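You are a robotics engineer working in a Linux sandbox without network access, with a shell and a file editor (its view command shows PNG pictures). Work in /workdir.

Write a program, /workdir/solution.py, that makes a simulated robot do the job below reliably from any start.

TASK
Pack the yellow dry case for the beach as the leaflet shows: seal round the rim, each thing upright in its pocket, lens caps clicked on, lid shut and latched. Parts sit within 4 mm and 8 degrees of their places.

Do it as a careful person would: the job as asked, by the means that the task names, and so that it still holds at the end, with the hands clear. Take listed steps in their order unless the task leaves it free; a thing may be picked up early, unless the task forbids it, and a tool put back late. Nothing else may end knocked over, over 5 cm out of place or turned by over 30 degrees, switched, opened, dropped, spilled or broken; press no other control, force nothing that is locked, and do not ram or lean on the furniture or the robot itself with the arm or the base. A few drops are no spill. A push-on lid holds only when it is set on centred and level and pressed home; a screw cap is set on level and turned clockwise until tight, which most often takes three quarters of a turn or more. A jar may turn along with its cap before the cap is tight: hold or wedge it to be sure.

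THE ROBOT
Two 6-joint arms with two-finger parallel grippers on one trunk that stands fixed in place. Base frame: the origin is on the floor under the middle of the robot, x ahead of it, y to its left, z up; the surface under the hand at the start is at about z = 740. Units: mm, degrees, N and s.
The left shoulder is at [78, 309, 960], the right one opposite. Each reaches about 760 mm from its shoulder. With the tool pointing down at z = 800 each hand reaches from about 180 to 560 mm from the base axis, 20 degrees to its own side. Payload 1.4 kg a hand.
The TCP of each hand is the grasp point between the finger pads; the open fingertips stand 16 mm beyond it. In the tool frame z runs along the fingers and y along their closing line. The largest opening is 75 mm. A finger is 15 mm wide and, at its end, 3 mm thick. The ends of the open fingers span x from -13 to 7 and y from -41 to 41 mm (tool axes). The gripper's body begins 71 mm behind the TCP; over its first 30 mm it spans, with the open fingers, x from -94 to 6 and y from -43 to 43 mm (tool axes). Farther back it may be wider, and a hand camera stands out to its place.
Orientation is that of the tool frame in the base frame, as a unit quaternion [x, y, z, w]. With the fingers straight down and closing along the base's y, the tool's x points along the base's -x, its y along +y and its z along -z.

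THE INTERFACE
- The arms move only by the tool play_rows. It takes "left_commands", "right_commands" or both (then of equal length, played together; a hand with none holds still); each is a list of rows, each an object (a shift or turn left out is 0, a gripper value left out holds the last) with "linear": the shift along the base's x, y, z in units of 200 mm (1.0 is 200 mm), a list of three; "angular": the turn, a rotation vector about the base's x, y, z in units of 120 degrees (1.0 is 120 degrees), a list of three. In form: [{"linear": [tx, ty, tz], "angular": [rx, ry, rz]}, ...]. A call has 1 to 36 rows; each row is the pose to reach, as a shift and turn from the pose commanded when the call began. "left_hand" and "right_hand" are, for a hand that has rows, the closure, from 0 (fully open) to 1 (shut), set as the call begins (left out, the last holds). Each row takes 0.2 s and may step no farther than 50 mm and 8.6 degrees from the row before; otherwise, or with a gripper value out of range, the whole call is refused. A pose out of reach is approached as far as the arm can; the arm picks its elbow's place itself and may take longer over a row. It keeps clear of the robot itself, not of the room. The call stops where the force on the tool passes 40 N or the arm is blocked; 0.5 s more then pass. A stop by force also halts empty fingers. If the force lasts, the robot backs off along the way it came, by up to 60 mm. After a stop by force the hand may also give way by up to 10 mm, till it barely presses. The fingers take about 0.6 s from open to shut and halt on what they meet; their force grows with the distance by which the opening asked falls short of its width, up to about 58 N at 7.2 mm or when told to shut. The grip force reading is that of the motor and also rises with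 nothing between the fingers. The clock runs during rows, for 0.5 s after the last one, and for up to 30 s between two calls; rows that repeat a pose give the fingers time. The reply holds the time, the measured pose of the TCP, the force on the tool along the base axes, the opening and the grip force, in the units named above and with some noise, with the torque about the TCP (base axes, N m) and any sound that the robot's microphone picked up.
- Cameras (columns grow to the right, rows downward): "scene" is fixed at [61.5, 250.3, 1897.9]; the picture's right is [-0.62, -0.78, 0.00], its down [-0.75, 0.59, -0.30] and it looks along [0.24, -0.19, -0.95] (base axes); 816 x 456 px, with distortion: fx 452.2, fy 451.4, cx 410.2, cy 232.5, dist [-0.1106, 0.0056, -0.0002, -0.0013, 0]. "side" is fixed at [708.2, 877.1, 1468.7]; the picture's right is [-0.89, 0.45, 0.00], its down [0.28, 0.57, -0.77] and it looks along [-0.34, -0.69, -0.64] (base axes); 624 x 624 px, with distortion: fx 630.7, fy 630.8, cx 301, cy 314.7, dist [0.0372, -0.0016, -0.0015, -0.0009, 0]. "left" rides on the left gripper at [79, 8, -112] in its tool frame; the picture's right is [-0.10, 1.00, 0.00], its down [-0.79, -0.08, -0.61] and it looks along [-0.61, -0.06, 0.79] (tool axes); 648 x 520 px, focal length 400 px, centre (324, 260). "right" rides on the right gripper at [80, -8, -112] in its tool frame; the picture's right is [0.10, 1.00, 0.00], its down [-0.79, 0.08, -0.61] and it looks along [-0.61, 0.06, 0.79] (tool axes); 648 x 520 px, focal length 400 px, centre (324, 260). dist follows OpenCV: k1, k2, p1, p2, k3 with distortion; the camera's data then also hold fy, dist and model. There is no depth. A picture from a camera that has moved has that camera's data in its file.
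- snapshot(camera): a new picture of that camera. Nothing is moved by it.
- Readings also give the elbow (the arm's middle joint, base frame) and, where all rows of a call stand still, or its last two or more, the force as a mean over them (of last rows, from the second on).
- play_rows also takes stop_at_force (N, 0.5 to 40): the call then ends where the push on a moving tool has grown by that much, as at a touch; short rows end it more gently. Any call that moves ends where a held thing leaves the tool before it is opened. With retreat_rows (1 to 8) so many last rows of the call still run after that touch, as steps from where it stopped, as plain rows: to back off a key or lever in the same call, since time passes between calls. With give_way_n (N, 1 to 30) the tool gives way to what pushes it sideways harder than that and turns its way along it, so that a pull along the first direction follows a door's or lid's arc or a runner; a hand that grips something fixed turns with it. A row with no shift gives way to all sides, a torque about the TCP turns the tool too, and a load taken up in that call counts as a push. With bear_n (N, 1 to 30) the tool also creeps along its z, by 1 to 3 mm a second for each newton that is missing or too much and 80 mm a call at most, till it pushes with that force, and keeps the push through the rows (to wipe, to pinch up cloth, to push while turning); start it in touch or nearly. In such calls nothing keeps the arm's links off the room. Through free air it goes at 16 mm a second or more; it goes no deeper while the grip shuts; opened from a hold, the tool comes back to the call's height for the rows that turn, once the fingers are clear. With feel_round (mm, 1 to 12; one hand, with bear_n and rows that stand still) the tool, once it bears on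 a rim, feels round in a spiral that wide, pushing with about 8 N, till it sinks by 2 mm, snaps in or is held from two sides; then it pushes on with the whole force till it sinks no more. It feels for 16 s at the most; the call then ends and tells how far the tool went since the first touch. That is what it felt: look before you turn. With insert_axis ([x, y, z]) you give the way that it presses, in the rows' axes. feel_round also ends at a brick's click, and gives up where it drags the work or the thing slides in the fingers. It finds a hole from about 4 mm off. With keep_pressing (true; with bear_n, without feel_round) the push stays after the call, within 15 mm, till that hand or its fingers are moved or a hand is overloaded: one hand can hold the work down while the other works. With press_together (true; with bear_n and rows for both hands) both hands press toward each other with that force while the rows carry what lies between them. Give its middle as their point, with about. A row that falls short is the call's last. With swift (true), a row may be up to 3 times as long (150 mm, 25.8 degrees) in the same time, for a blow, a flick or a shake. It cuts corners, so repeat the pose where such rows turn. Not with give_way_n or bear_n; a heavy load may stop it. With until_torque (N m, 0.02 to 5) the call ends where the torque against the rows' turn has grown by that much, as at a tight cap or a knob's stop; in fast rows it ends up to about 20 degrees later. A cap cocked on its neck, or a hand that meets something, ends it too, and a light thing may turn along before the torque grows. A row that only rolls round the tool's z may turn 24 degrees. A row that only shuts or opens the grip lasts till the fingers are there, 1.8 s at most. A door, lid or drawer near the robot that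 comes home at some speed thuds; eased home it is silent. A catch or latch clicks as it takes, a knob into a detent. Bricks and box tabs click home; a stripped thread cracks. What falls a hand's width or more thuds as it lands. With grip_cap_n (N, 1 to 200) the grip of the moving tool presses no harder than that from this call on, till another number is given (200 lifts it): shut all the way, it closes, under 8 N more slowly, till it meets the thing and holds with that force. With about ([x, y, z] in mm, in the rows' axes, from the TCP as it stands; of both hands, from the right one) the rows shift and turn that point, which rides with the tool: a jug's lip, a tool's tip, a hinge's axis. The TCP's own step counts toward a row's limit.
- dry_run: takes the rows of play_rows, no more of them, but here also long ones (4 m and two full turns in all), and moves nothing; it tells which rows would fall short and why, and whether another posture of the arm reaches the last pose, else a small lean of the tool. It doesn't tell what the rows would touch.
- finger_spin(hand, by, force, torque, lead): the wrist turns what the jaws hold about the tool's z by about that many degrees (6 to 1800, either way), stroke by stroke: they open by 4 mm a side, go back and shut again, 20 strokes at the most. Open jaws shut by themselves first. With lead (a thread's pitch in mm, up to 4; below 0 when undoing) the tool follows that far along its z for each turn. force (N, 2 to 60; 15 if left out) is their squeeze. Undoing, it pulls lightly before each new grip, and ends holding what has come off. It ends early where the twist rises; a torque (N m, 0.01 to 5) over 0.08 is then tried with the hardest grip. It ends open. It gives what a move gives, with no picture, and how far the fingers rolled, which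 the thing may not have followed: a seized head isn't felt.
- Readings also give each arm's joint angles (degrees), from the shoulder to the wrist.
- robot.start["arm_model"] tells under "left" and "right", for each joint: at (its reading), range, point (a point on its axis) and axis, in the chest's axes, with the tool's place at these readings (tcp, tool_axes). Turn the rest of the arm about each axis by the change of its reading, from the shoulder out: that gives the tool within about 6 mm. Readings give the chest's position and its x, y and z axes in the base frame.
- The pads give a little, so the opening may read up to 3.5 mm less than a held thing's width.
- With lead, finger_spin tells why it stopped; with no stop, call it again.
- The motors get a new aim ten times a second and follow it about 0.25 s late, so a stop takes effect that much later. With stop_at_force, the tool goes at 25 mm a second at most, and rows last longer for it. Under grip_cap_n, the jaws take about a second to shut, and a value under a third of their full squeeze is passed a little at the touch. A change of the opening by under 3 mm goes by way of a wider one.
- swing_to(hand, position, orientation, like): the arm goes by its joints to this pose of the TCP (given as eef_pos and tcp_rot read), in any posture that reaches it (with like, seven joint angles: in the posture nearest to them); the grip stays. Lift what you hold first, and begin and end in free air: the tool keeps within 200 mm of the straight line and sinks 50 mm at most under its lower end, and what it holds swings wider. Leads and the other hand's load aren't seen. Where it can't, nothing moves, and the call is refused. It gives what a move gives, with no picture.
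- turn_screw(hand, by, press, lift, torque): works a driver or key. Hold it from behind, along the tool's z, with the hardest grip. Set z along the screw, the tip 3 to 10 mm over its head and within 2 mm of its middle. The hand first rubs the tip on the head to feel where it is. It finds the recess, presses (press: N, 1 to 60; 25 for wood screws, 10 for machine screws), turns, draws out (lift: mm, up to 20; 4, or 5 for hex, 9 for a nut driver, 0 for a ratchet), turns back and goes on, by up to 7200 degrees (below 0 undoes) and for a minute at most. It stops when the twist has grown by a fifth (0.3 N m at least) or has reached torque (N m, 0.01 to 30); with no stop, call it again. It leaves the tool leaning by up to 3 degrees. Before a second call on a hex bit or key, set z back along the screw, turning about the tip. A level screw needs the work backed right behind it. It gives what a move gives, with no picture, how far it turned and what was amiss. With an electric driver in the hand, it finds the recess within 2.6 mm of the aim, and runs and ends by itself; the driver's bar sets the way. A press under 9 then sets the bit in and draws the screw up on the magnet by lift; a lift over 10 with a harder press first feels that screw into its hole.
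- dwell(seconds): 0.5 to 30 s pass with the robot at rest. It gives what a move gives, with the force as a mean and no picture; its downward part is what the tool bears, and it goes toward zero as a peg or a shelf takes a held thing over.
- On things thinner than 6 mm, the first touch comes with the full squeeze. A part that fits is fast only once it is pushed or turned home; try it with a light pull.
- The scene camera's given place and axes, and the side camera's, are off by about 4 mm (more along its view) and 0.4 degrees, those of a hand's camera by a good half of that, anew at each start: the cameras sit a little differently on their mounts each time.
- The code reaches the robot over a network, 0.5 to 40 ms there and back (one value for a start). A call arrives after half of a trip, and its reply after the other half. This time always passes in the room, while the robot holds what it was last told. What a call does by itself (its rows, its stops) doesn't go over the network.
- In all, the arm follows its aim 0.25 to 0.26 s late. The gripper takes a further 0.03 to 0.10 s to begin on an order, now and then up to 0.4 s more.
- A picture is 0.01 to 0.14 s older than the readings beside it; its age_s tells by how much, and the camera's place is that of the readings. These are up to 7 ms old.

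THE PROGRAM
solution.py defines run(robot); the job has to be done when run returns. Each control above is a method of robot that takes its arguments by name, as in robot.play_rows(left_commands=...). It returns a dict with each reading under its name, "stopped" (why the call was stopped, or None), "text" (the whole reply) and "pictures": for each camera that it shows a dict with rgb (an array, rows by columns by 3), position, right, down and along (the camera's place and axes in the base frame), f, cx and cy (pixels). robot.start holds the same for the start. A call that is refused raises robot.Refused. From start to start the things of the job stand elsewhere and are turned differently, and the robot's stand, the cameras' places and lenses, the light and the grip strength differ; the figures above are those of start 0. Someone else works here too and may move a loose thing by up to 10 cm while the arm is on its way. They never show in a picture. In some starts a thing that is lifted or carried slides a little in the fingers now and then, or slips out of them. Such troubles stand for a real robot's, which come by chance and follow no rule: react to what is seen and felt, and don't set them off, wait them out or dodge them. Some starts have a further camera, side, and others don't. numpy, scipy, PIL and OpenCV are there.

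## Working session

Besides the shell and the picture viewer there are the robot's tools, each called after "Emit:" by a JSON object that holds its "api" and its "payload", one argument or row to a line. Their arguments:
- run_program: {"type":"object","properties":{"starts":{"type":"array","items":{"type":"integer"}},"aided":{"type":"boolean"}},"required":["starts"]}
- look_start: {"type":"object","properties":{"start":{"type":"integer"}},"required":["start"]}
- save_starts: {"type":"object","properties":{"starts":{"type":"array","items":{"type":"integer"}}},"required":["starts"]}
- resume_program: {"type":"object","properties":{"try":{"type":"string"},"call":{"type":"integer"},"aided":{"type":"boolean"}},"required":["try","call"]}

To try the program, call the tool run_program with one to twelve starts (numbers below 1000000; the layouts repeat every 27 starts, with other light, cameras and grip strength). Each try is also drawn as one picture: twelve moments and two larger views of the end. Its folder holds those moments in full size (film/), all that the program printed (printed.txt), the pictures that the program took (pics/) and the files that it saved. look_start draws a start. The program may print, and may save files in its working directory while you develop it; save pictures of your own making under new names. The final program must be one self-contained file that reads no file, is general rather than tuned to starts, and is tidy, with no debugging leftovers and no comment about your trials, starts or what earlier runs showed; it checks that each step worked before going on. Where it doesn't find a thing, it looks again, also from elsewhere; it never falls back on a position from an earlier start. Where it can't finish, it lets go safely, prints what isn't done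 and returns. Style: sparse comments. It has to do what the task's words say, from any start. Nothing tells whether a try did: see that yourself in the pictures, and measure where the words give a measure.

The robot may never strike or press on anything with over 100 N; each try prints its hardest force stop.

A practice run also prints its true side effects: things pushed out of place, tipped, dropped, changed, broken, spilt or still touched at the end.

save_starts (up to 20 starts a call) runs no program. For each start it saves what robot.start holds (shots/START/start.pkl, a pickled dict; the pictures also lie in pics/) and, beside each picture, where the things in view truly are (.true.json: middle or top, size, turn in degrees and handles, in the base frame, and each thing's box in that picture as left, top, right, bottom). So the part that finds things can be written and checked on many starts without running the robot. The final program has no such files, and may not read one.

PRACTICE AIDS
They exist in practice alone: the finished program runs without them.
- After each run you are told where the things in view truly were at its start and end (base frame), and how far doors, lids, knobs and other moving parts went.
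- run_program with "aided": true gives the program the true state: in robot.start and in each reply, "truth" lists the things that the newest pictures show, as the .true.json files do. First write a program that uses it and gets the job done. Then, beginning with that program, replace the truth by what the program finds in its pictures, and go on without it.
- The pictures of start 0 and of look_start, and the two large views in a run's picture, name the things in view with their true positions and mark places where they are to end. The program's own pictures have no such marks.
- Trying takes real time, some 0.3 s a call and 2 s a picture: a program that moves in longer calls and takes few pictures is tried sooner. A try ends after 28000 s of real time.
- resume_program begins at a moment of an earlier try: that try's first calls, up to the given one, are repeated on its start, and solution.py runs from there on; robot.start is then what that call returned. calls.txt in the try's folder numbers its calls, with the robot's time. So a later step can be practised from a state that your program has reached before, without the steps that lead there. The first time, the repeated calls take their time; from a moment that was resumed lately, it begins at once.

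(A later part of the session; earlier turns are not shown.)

```bash
cd /workdir && wc -l src/*.py dev/*.py && cat src/a_geom.py src/b_shapes.py
```

```text
   140 src/a_geom.py
   122 src/b_shapes.py
   158 src/c_plan.py
   456 src/d_vision.py
   162 src/e_arm.py
   403 src/f_world.py
   266 src/g_grasp.py
   324 src/h_pack.py
   180 src/i_close.py
    34 dev/e1.py
    26 dev/e2.py
    26 dev/e3.py
     6 dev/e4.py
    12 dev/e5.py
    21 dev/e6.py
    40 dev/kin0.py
    29 dev/mv0.py
    43 dev/rec.py
    12 dev/skip.py
    55 dev/vis0.py
  2515 total
"""Packs the dry case in the leaflet's order, shuts the lid and latches it.

The scene camera finds the things roughly. The hand cameras fit edge models of the
case and of each thing; the case also serves as the target that calibrates the arms.
Lengths are in mm, angles in degrees, poses are 4 x 4 matrices.
"""
import heapq
import itertools
from copy import copy
from functools import lru_cache

import cv2
import numpy as np
from numpy.linalg import inv, norm
from scipy.sparse.csgraph import dijkstra
from scipy.spatial import ConvexHull
from scipy.spatial.transform import Rotation

RAD = np.pi / 180
HANDS = ("left", "right")
TABLE_Z = 740.0
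HOVER = 55.0


# ---------------------------------------------------------------- geometry

def rot(axis, angle):
    """Rotation about axis 0, 1 or 2; the angle may be an array."""
    a = np.asarray(angle, float) * RAD
    i, j = (axis + 1) % 3, (axis + 2) % 3
    T = np.zeros(a.shape + (4, 4))
    T[..., axis, axis] = T[..., 3, 3] = 1
    T[..., i, i] = T[..., j, j] = np.cos(a)
    T[..., j, i], T[..., i, j] = np.sin(a), -np.sin(a)
    return T


def shift(x=0.0, y=0.0, z=0.0):
    T = np.eye(4)
    T[:3, 3] = x, y, z
    return T


def flat(x, y, yaw=0.0, z=TABLE_Z):
    return shift(x, y, z) @ rot(2, yaw)


def tool(point, yaw, tilt=0.0, roll=0.0):
    """Fingers down, the camera looking along yaw, the tips leant that way by tilt."""
    return shift(*point) @ rot(2, yaw) @ rot(0, roll) @ rot(1, 180 - tilt)


def exp6(v):
    T = shift(*v[:3])
    T[:3, :3] = cv2.Rodrigues(np.array(v[3:], float) * RAD)[0]
    return T


def log6(T):
    return np.r_[T[:3, 3], Rotation.from_matrix(T[:3, :3]).as_rotvec() / RAD]


def gap(A, B):
    """Shift and turn from A to B, in base axes."""
    return np.r_[B[:3, 3] - A[:3, 3], log6(B @ inv(A))[3:]]


def nudged(T, v):
    N = exp6(v) @ T
    N[:3, 3] = T[:3, 3] + v[:3]
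    return N


def apply(T, P):
    return np.asarray(P, float) @ T[:3, :3].T + T[:3, 3]


def yaw_of(T):
    return np.arctan2(T[1, 0], T[0, 0]) / RAD


def lean_of(T):
    return np.arccos(np.clip(T[2, 2], -1, 1)) / RAD


def wrap(angle, period=360):
    return (angle + period / 2) % period - period / 2


# ---------------------------------------------------------------- kinematics

SIGN = {"left": -1, "right": 1}
UPPER_ARM, FOREARM, WRIST_LINK, SHOULDER_OUT, ELBOW_KINK = 264.0, 252.24, 73.8, 20.0, 13.76
WRIST = np.array([-44.0, 0.0, -166.5])
JOINT_LOW = np.array([-100, -60, 14, -88, -88, -118.0])
JOINT_HIGH = np.array([100, 115, 172, 88, 88, 118.0])


def shoulder(hand):
    return np.array([60.0, -300.0 * SIGN[hand], 960.0])


def links(hand, q):
    """Frames at the shoulder, elbow, forearm's end, wrist and TCP."""
    q = np.asarray(q, float)
    top = shift(*shoulder(hand)) @ rot(2, q[..., 0]) @ shift(SHOULDER_OUT) @ rot(1, q[..., 1])
    elbow = top @ shift(z=UPPER_ARM) @ rot(1, q[..., 2] - ELBOW_KINK)
    fore = elbow @ shift(z=FOREARM) @ rot(1, q[..., 3] + ELBOW_KINK)
    wrist = fore @ shift(z=WRIST_LINK)
    return top, elbow, fore, wrist, wrist @ rot(0, -q[..., 4]) @ rot(2, q[..., 5]) @ shift(*-WRIST)


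def fk(hand, q):
    return links(hand, q)[-1]


def ik(hand, T):
    """Joint angles for poses of the TCP; out of reach, the elbow comes out below its range."""
    x, z = T[..., :3, 0], T[..., :3, 2]
    w = T[..., :3, 3] + T[..., :3, :3] @ WRIST - shoulder(hand)
    az = np.arctan2(w[..., 1], w[..., 0])
    c, s = np.cos(az), np.sin(az)
    pitch = np.arctan2(z[..., 0] * c + z[..., 1] * s, z[..., 2]) % (2 * np.pi)
    side = np.arcsin(np.clip(z[..., 1] * c - z[..., 0] * s, -1, 1))
    r = np.hypot(w[..., 0], w[..., 1]) - SHOULDER_OUT - WRIST_LINK * np.sin(pitch)
    h = w[..., 2] - WRIST_LINK * np.cos(pitch)
    bend = (r * r + h * h - UPPER_ARM ** 2 - FOREARM ** 2) / (2 * UPPER_ARM * FOREARM)
    e = np.arccos(np.clip(bend, -1, 1)) - np.maximum(bend - 1, 0)
    lean = np.arctan2(r, h) - np.arctan2(FOREARM * np.sin(e), UPPER_ARM + FOREARM * np.cos(e))
    e = e + ELBOW_KINK * RAD
    x0 = np.stack([np.cos(pitch) * c, np.cos(pitch) * s, -np.sin(pitch)], -1)
    spin = np.arctan2((np.cross(x0, x) * z).sum(-1), (x0 * x).sum(-1))
    return np.stack([az, lean, e, pitch - lean - e, side, spin], -1) / RAD


def slack(q):
    """Distance of the nearest joint from the end of its range; for the elbow, a third of the reach left in mm."""
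    low = q - JOINT_LOW
    low[..., 2] *= abs(low[..., 2]) / 150
    return np.minimum(low, JOINT_HIGH - q).min(-1)


# ---------------------------------------------------------------- the things

# Colours are red, green and blue as fractions of the table's grey.
GREY, FOAM, BLACK = (1, 1, 1), (0.62, 0.63, 0.65), (0.17, 0.16, 0.15)
YELLOW, TEAL, BLUE = (1.38, 0.9, 0.14), (0.19, 0.58, 0.6), (0.44, 0.78, 1.1)
WHITE, WOOD, PAPER = (1.6, 1.57, 1.5), (1.0, 0.75, 0.5), (1.38, 1.36, 1.22)
SILVER, CHARCOAL = (0.7, 0.64, 0.6), (0.24, 0.22, 0.2)
POCKET_DARK, POCKET_FLOOR = (0.25, 0.27, 0.3), (0.45, 0.65, 0.78)


def block(a, b, z0, z1, r=0.0, at=(0, 0)):
    """Corner points of a box with half sides a and b, its edges rounded by r."""
    fan = np.array([d for d in itertools.product((0, 1), repeat=3) if any(d)]
                   + list(itertools.permutations((0, 0.414, 1)))) if r else np.ones((1, 3))
    corner = np.array([a, b, (z1 - z0) / 2]) - r + r * fan / norm(fan, axis=1)[:, None]
    return np.vstack([corner * s for s in itertools.product((-1, 1), repeat=3)]) + [*at, (z0 + z1) / 2]


def rings(*profile, at=(0, 0)):
    a = np.arange(60) * 6 * RAD
    return np.vstack([np.c_[at[0] + r * np.cos(a), at[1] + r * np.sin(a), z + 0 * a] for r, z in profile])


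UP, FRONT = (0, 0, 1), (0, -1, 0)


class Shape:
    """Convex parts (points, colour, the side they are seen from) in painting order."""

    def __init__(self, size, parts, turn=180, is_pale=False):
        self.size = np.array(size, float)
        self.parts = [(p[0], np.array(p[1], float), p[2] if len(p) > 2 else None) for p in parts]
        self.turn, self.is_pale = turn, is_pale
        self.is_round = turn == 0
        self.height = self.size[2]
        self.rests = [self.resting(rot(*turn)) for turn in ((0, 0), (0, 90), (0, -90), (0, 180), (1, 90), (1, -90))]

    def resting(self, turn):
        """Its pose when it is turned so, with its middle over the origin."""
        return shift(z=abs(turn[2, :3]) @ self.size / 2) @ turn @ shift(z=-self.height / 2)


def cap_shape(r, colour):
    return Shape((2 * r, 2 * r, 13), [
        (rings((r - 0.2, 0), (r - 0.2, 11.4), (r - 1.6, 13)), BLACK),
        (rings((r - 4.9, 13)), colour, UP), (rings((r - 7.3, 13)), BLACK, UP)], 0)


SEAL_BARS = ([(3, 88.5, (x, 0)) for x in (-132.9, 132.9)] + [(131.5, 3, (0, y)) for y in (-89.8, 89.8)]
             + [(11.5, 8.5, (x, 0)) for x in (-145, 145)])

SHAPES = {
    "seal": Shape((314, 186, 12), [(block(a, b, 0.2, 11.8, 1, at), TEAL) for a, b, at in SEAL_BARS]),
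    "wide lens": Shape((55, 55, 54), [
        (rings((27.2, 0), (27.7, 1), (27.7, 7.2)), CHARCOAL), (rings((27.7, 7.2), (27.7, 26.6)), SILVER),
        (rings((27.7, 26.6), (27.7, 41.2)), CHARCOAL), (rings((27.7, 41.2), (27.7, 43), (24.7, 46.5)), SILVER),
        (rings((22.6, 46.5), (22.6, 52.8)), SILVER), (rings((22.6, 52.8)), BLACK, UP)], 0, True),
    "macro lens": Shape((47, 47, 62), [(rings((23.1, 0), (23.6, 1), (23.6, 53.7), (21, 55)), CHARCOAL),
                                       (rings((18.9, 55), (18.9, 61.3)), CHARCOAL)], 0),
    "large cap": cap_shape(27.5, WHITE),
    "small cap": cap_shape(23.5, BLUE),
    "power bank": Shape((94, 21, 58), [(block(46.8, 10.35, 0.2, 57.6, 3.6), (1.2, 0.55, 0.27))]),
    "phone": Shape((132, 9, 66), [(block(65.8, 4.45, 0.1, 65.7, 2.7), (0.4, 0.58, 0.63)),
                                  (block(63, 0, 2.5, 63.2, at=(0, -4.6)), (0.22, 0.17, 0.12), FRONT)], 360),
    "battery": Shape((18, 36, 52), [
        (block(8.6, 17.6, 0.2, 51.8, 1), (0.42, 0.42, 0.43)),
        *[(block(0, 16.8, 40.5, 51, at=(8.5 * s, 0)), (0.38, 0.58, 0.76), (s, 0, 0)) for s in (-1, 1)],
        (block(8.6, 17.5, 50.8, 51.7), BLUE, UP)]),
    "canister": Shape((24, 24, 46), [(rings((11.5, 0), (12, 0.6), (12, 45.2), (11.5, 45.8)), (1.0, 0.95, 0.88)),
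                                     (rings((11.7, 45.6)), WHITE, UP)], 0, True),
    "card reader": Shape((13, 26, 46), [(block(6.45, 12.85, 0.1, 45.9, 3), (0.92, 0.31, 0.32))]),
    "card": Shape((24, 2.2, 32), [(block(11.8, 1, 0, 32, 0.5), (0.3, 0.38, 0.66)),
                                  (block(10, 0, 9, 30, at=(0, -1)), (0.9, 0.85, 0.8), FRONT)], 360),
    "stand": Shape((160, 90, 18), [
        (block(80, 45, 0, 18, 2), WOOD), (block(65, 4, 18, 69, at=(0, 25)), (0.28, 0.28, 0.25)),
        (block(65, 4, 69, 71, at=(0, 25)), (0.4, 0.58, 0.63))], 360),
}

LIP, LIP_OUTER, BODY = (125, 82), (129, 86), (137, 94)
LIP_Z, FOAM_Z, LEDGE_Z, FLOOR_Z = 51.2, 36.0, 35.8, 12.0
HINGE, LID_TOP, LID_OPEN, LID_UPRIGHT = (0, 101, 48), 90, 122, 88
LATCH_X, LATCH_Y, LATCH_Z, LATCH_OPEN = 68, -100.5, 22, 65
STAND_FLOOR_Z, CAP_DEPTH = 6, 7
STAND_SLOTS = [("phone", 0, 25), ("card", -40, -25), ("card", 40, -25)]

# In the leaflet's order: what goes where in the case, and the height of its foot.
PLACES = [("seal", 0, 0, LEDGE_Z), ("wide lens", -84, 39, FLOOR_Z), ("macro lens", -84, -41, FLOOR_Z),
          ("large cap", -84, 39, FLOOR_Z + 47), ("small cap", -84, -41, FLOOR_Z + 55),
          ("power bank", 16, 11, FLOOR_Z), ("phone", 38, 55, FLOOR_Z),
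          ("battery", -27, -44, FLOOR_Z), ("battery", 2, -44, FLOOR_Z), ("battery", 31, -44, FLOOR_Z),
          ("canister", 98, 11, FLOOR_Z), ("card reader", 62, -44, FLOOR_Z),
          ("card", 98, -24, 23.0), ("card", 98, -56, 23.0)]
POCKETS = [place for place in PLACES[1:] if "cap" not in place[0]]
DEPTHS = {name: CAP_DEPTH if "cap" in name else 2 if name == "seal" else FOAM_Z - z for name, _, _, z in PLACES}


def lid_frame(angle):
    return shift(*HINGE) @ rot(0, -angle) @ inv(shift(*HINGE))


def latch_frame(side, angle):
    return shift(side * LATCH_X, LATCH_Y, LATCH_Z) @ rot(0, angle)


LID = Shape((270, 184, 9), [
    (block(22, 9.5, 48, 56, at=(0, -101)), YELLOW),
    *[(block(15, 4, 48, 54, at=(side * LATCH_X, -96)), YELLOW) for side in (-1, 1)],
    *[(block(a - 0.5, b - 0.5, 48, 57, at=at), YELLOW) for a, b, at in SEAL_BARS[:4]]])
CASE = Shape((274, 188, LIP_Z), [
    *[(apply(lid_frame(LID_OPEN), points), YELLOW) for points, _, _ in LID.parts],
    *[(apply(latch_frame(side, LATCH_OPEN), block(15, 2, 0, 54, at=(0, -5))), BLACK) for side in (-1, 1)],
    (block(*BODY, 6, LEDGE_Z), YELLOW), (block(*LIP_OUTER, LEDGE_Z, LIP_Z), YELLOW),
    (block(LIP[0] - 2, LIP[1] - 2, 44, 44), (0.48, 0.5, 0.54))], 360)
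LEAFLET_LEAN = rot(0, -30)
LEAFLET_PRINT = [(-72, 285, 128, 8), (-152, 112, 20, 16), (-51, 128, 47, 29), (42, 128, 38, 31), (143, 128, 40, 31),
                 *[(x, z, a, b) for x in (-152, -51, 51, 152) for z, a, b in ((45, 40, 28), (203, 20, 16))]]
LEAFLET = Shape((424, 150, 0), [
    (apply(LEAFLET_LEAN, block(212, 0, 0, 298)), PAPER),
    *[(apply(LEAFLET_LEAN, block(a, 0, z - b, z + b, at=(x, 0))), (0.68, 0.63, 0.54))
      for x, z, a, b in LEAFLET_PRINT]], 360)
```

```bash
cd /workdir && cat src/c_plan.py src/e_arm.py
```

```text
# ---------------------------------------------------------------- clearance

# Sections of a finger: z, the x of its slanted edge, its thickness.
FINGER = np.array([(16, -5, 2.7), (-12, -30, 7.5), (-37, -53, 18), (-45, -68, 21), (-50, -92, 22), (-66, -92, 22)])
FINGER_STEPS = [[np.interp(-z, -FINGER[:, 0], column) for column in FINGER.T]
                for z in (16, 10, 3, -5, -14, -23, -32, -41, -50, -64)]


def finger_points():
    points = []
    for z, edge, thick in FINGER_STEPS:
        for x in np.linspace(edge, 6, int((6 - edge) / (9 if z > -20 else 18)) + 2):
            points.append((x, thick, z, 0))
            if -60 < z < 0:
                points.append((x, 0, z, 0))
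    return np.array(points, float)


FINGER_BALLS = finger_points()
BODY_BALLS = np.array([(x, y, -76, 13) for x in (-82, -57, -31, -6) for y in (-36, -12, 12, 36)]
                      + [(-44, 0, z, 27) for z in (-105, -135, -165)] + [(-76, 0, -98, 18)]
                      + [(x, 0, -119, 9) for x in (0, 20, 40, 60)] + [(88, y, -121, 21) for y in (-8, 8)], float)


def hand_balls(opening):
    finger = FINGER_BALLS + [0, opening / 2, 0, 0]
    return np.vstack([finger, finger * [1, -1, 1, 1], BODY_BALLS])


def arm_balls(hand, q, opening):
    """Balls (x, y, z, radius) that cover the arm, for each row of joint angles."""
    top, elbow, fore, wrist, tcp = links(hand, np.atleast_2d(q))
    groups = ((tcp, hand_balls(opening)),
              (wrist, np.array([(-45, 0, 0, 36), (-65, 0, 0, 38.0)])),
              (fore, np.array([(0, 0, 0, 45.0)])),
              (elbow, np.array([(0, 0, z, 45.0) for z in (0, 50, 100, 150, 200)])),
              (top, np.array([(0, 0, z, 38.0) for z in (0, 50, 100, 150, 200)])))
    return np.concatenate([moved_balls(T, B) for T, B in groups], 1)


def moved_balls(T, B):
    out = np.empty((len(T), len(B), 4))
    out[..., :3] = B[:, :3] @ T[:, :3, :3].transpose(0, 2, 1) + T[:, None, :3, 3]
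    out[..., 3] = B[:, 3]
    return out


class Solid:
    """A box, or a cylinder about its z, between two corners in the frame T."""

    def __init__(self, T, low, high, is_round=False, margin=0.0):
        low, high = np.array(low, float), np.array(high, float)
        self.T = T @ shift(*(low + high) / 2)
        self.half, self.is_round, self.margin = (high - low) / 2, is_round, margin

    def distance(self, P):
        d = abs((P - self.T[:3, 3]) @ self.T[:3, :3])
        if self.is_round:
            d[..., 0], d[..., 1] = np.hypot(d[..., 0], d[..., 1]), 0
        d -= self.half
        inside = np.minimum(np.maximum(np.maximum(d[..., 0], d[..., 1]), d[..., 2]), 0)
        d = np.maximum(d, 0)
        return np.sqrt(np.einsum("...i,...i", d, d)) + inside - self.margin


def clearance(balls, solids, enough=25.0):
    """Least distance between each set of balls and the solids, capped at enough."""
    least = np.full(len(balls), enough)
    if not len(balls):
        return least
    low = (balls[..., :3] - balls[..., 3:]).min(1) - enough
    high = (balls[..., :3] + balls[..., 3:]).max(1) + enough
    for solid in solids:
        extent = abs(solid.T[:3, :3]) @ solid.half + solid.margin
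        near = ((solid.T[:3, 3] + extent > low) & (solid.T[:3, 3] - extent < high)).all(1)
        if near.any():
            B = balls[near]
            least[near] = np.minimum(least[near], (solid.distance(B[..., :3]) - B[..., 3]).min(1))
    return least


def arm_clearance(hand, q, opening, solids, load=None, enough=25.0):
    """Clearance of the arm, and of the balls that it carries, from the solids and from itself."""
    q = np.atleast_2d(q)
    balls = arm_balls(hand, q, opening)
    camera, upper = balls[:, -14, None], balls[:, -5:]
    own = (norm(camera[..., :3] - upper[..., :3], axis=2) - camera[..., 3] - upper[..., 3]).min(1)
    if load is not None:
        balls = np.concatenate([moved_balls(fk(hand, q), load), balls], 1)
    column = Solid(shift(*shoulder(hand)), (-55, -55, -110), (55, 55, 45), True)
    return np.minimum.reduce([clearance(balls, solids, enough), clearance(balls[:, :-10], [column], enough), own])


def hand_solids(T, width=None):
    """Given the width that it holds, the fingers are followed closely, with room to let go."""
    solids = [Solid(T, (-75, -30, -190), (-15, 30, -80), margin=8), Solid(T, (-95, -62, -110), (8, 62, -50), margin=6),
              Solid(T, (-20, -25, -140), (108, 25, -100), margin=8)]
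    if width is None:
        return solids + [Solid(T, (-45, -52, -50), (8, 52, 16), margin=8)]
    for (tip, _, _), (root, edge, thick) in zip(FINGER_STEPS, FINGER_STEPS[1:-1]):
        for y in (width / 2, -width / 2 - 4 - thick):
            solids.append(Solid(T, (edge, y, root), (6, y + 4 + thick, tip)))
    return solids


def arm_solids(hand, q, width=None):
    top, elbow, fore, wrist, tcp = links(hand, q)
    return [Solid(top, (-40, -40, -60), (40, 40, 300), margin=8), Solid(elbow, (-50, -40, -45), (50, 40, 295), margin=8),
            Solid(wrist, (-95, -38, -75), (30, 38, 35), margin=8), *hand_solids(tcp, width)]


def joint_steps(hand, a, b, length, turn=7.0):
    """Joint angles from a to b, so dense that the TCP moves at most so far between two."""
    T = fk(hand, np.linspace(a, b, 9))
    steps = np.array([gap(A, B) for A, B in zip(T, T[1:])])
    n = 8.4 * max(norm(steps[:, :3], axis=1).max() / length, norm(steps[:, 3:], axis=1).max() / turn)
    return np.linspace(a, b, int(max(n, abs(b - a).max() / 10)) + 2)


def route(hand, start, goal, free):
    """Corners of a clear way in joint space, from a lazily checked road map; free(q) gives clearances."""
    ends = np.array([start, goal])
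    end_room, end_place = free(ends), fk(hand, ends)[:, :3, 3]

    def clear(q):
        away = norm(fk(hand, q)[:, None, :3, 3] - end_place, axis=2)
        return free(q) >= np.minimum(14, (end_room - 2 + 0.06 * away).min(1))

    if clear(joint_steps(hand, start, goal, 10, 4)).all():
        return ends
    rng = np.random.default_rng(0)
    for count, wide in ((80, 1.0), (250, 2.0)):
        nodes = start + rng.uniform(-0.25, 1.25, (count, 1)).clip(0, 1) * (goal - start)
        change = (rng.normal(size=(count, 6)) * [6, 8, 12, 10, 6, 14] - [0, 14, 0, 0, 0, 0])
        change *= wide * rng.uniform(0.15, 1.3, (count, 1))
        change[:, 3] -= 0.7 * (change[:, 1] + change[:, 2])
        nodes = np.clip(nodes + change, JOINT_LOW + [4, 4, 12, 4, 4, 4], JOINT_HIGH - 4)
        nodes = np.vstack([ends, nodes[clear(nodes)]])
        cost = norm((nodes[:, None] - nodes) * [2, 2, 1.5, 1, 1, 0.6], axis=2) + 5
        checked = set()
        while len(checked) < 3 * count:
            before = dijkstra(cost, indices=1, return_predecessors=True)[1]
            if before[0] < 0:
                break
            way = [0]
            while way[-1] != 1:
                way.append(before[way[-1]])
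            for a, b in zip(way, way[1:]):
                if (a, b) not in checked:
                    checked.add((a, b))
                    if not clear(joint_steps(hand, nodes[a], nodes[b], 10, 4)).all():
                        cost[a, b] = cost[b, a] = 0
                        break
            else:
                return nodes[way]
    return None


# ---------------------------------------------------------------- moving

class Setback(Exception):
    """A step did not work out."""


def sag_torques(hand, q):
    """Rough gravity torques (N m) on the three pitch joints."""
    top, elbow, fore, wrist, tcp = links(hand, q)
    masses = [(1.3, elbow[:3, 3]), (0.9, fore[:3, 3]), (0.4, apply(wrist, (-50, 0, 0))), (0.9, apply(tcp, (-44, 0, -115)))]
    out = np.array([np.cos(q[0] * RAD), np.sin(q[0] * RAD), 0])
    return np.array([sum(0.00981 * m * (p - T[:3, 3]) @ out for m, p in masses[i:])
                     for i, T in enumerate((top, elbow, fore))])


class Arm:
    """One arm. Poses going in and out are true ones; the calibrated joint errors are allowed for here."""

    def __init__(self, robot, hand, state):
        self.robot, self.hand, self.state = robot, hand, state
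        self.mount = nominal_mount(hand)
        self.errors = np.array([0, 0.3, 0.3, 0, 0, 0, 0.0, 0.14, 0.2])
        self.command = self.read
        self.asked = self.opening
        self.clicks = 0

    @property
    def read(self):
        T = shift(*self.state[self.hand + "_eef_pos"])
        T[:3, :3] = Rotation.from_quat(self.state[self.hand + "_tcp_rot"]).as_matrix()
        return T

    @property
    def opening(self):
        return self.state[self.hand + "_grip_width"]

    @property
    def force(self):
        return np.array(self.state[self.hand + "_wrist_force"])

    @property
    def pose(self):
        return self.true(self.read)

    def bias(self, q, errors):
        return errors[:6] + np.r_[0, errors[6:] * sag_torques(self.hand, q), 0, 0]

    def true(self, read, errors=None):
        q = ik(self.hand, read)
        return fk(self.hand, q + self.bias(q, self.errors if errors is None else errors))

    def motor_angles(self, q):
        return q - self.bias(q - self.bias(q, self.errors), self.errors)

    def aim(self, T):
        return fk(self.hand, np.clip(self.motor_angles(ik(self.hand, T)), JOINT_LOW + 0.5, JOINT_HIGH - 0.5))

    def slack(self, T):
        q = ik(self.hand, T)
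        usual = self.errors[:6] + np.r_[0, self.errors[6:] * [10, 5.7, 0.4], 0, 0]
        return slack(q - usual)

    def play(self, aims, opening=None, **options):
        """Runs through commanded poses; gives why the robot stopped, if it did."""
        if opening is not None:
            self.asked = float(np.clip(opening, 0, 75))
            options[self.hand + "_hand"] = 1 - self.asked / 75
        for first in range(0, len(aims), 36):
            part = aims[first:first + 36]
            steps = [gap(self.command, T) for T in part]
            rows = [{"linear": (s[:3] / 200).tolist(), "angular": (s[3:] / 120).tolist()} for s in steps]
            reply = self.robot.play_rows(**{self.hand + "_commands": rows}, **options)
            self.state.update(reply)
            self.command = part[-1]
            self.clicks += any(sound in str(reply.get("heard")) for sound in ("click", "snap"))
            if reply["stopped"] or "out of reach" in reply["text"]:
                self.state.update(self.robot.dwell(seconds=0.6))
                self.command = self.read
                return reply["stopped"] or "out of reach"
        return None

    def line(self, aim, pace, hold=1):
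        step = gap(self.command, aim)
        n = int(max(norm(step[:3]) / pace, norm(step[3:]) / min(pace, 6))) + 1
        return [nudged(self.command, step * k / n) for k in range(1, n + 1)] + [aim] * hold

    def move(self, T, pace=15, opening=None, hold=1, **options):
        """Straight to a pose, at so many mm a row."""
        return self.play(self.line(self.aim(T), pace, hold), opening, **options)

    def creep(self, step, pace=3.0, hold=1, **options):
        """Shifts and turns the command as it stands, so that it keeps its lead over the arm."""
        goal = nudged(self.true(self.command), np.r_[step, np.zeros(6 - len(step))])
        return self.move(goal, pace, hold=hold, **options)

    def sway(self, step, radius, rows, twist=0.0):
        """Creeps by the step while it circles, which lets a part find its way in."""
        start, aims = self.true(self.command), []
        for k in range(1, rows + 1):
            circle = [radius * np.cos(k), radius * np.sin(k), 0, 0, 0, twist * np.sin(0.62 * k)]
            aims.append(self.aim(nudged(start, np.r_[step, np.zeros(6 - len(step))] * k / rows
                                        + np.multiply(circle, min(k / 4, (rows - k) / 5, 1)))))
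        return self.play(aims + aims[-1:])

    def relax(self):
        """Takes most of the push out of the arm."""
        self.creep(gap(self.command, self.read) * 0.8, 5, hold=0)

    def settle(self, T, tolerance=0.4, tries=4):
        """Takes up what friction and load leave between the command and the arm."""
        for attempt in range(tries):
            miss = gap(self.pose, T)
            if norm(miss[:3]) < tolerance and norm(miss[3:]) < 0.6 * tolerance:
                break
            lead = gap(self.read, self.command)[:3] + miss[:3]
            if attempt and norm(lead - (0, 0, 2.5)) > 8:
                break
            self.creep(miss * (0.8 if attempt else 1), 5, hold=4)

    def retreat(self, T, solids, opening, load=None, distance=HOVER):
        """The end of the roomiest straight way out from T."""
        usual = UP - T[:3, 2]
        ways = np.array([usual / norm(usual) + d for d in itertools.product((0, -0.5, 0.5), repeat=3)] + [-T[:3, 2], UP])
        ways /= norm(ways, axis=1)[:, None]
        poses = np.array([[shift(*way * distance * part) @ T for part in (0.12, 0.3, 0.6, 1)] for way in ways])
        room = arm_clearance(self.hand, ik(self.hand, poses.reshape(-1, 4, 4)), opening, solids, load).reshape(-1, 4)
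        merit = (np.minimum(room, (4, 5, 8, 14)) + 4 * np.minimum(room, 0) + 5 * np.minimum(self.slack(poses), 3)).sum(1)
        return poses[(merit + 8 * ways @ ways[0]).argmax(), -1]

    def grip(self, opening, rows=4, **options):
        return self.play([self.command] * rows, opening, **options)

    def travel(self, T, solids, opening=None, load=None, pace=40):
        self.sync()
        width = self.opening if opening is None else max(opening, self.opening)
        way = route(self.hand, ik(self.hand, self.true(self.command)), ik(self.hand, T),
                    lambda q: arm_clearance(self.hand, q, width, solids, load))
        if way is None:
            raise Setback("no clear way for the %s arm" % self.hand)
        aims = [fk(self.hand, self.motor_angles(q)) for a, b in zip(way, way[1:])
                for q in [*joint_steps(self.hand, a, b, pace)[1:], b]]
        stopped = self.play(aims, opening)
        if stopped:
            raise Setback("the %s arm was stopped on its way: %s" % (self.hand, stopped))
        self.sync()

    def sync(self):
        """In free air the arm is where it is told to be; a stop may have left the two apart."""
        if norm(gap(self.command, self.read)[:3]) > 5:
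            self.command = self.read

    def look(self):
        picture = self.robot.snapshot(camera=self.hand)["pictures"][self.hand]
        return self.view_of(picture)

    def view_of(self, picture):
        read = camera_pose(picture) @ inv(nominal_mount(self.hand))
        view = View(picture, self.true(read) @ self.mount, self.mount, self.opening)
        view.read = read
        return view
```

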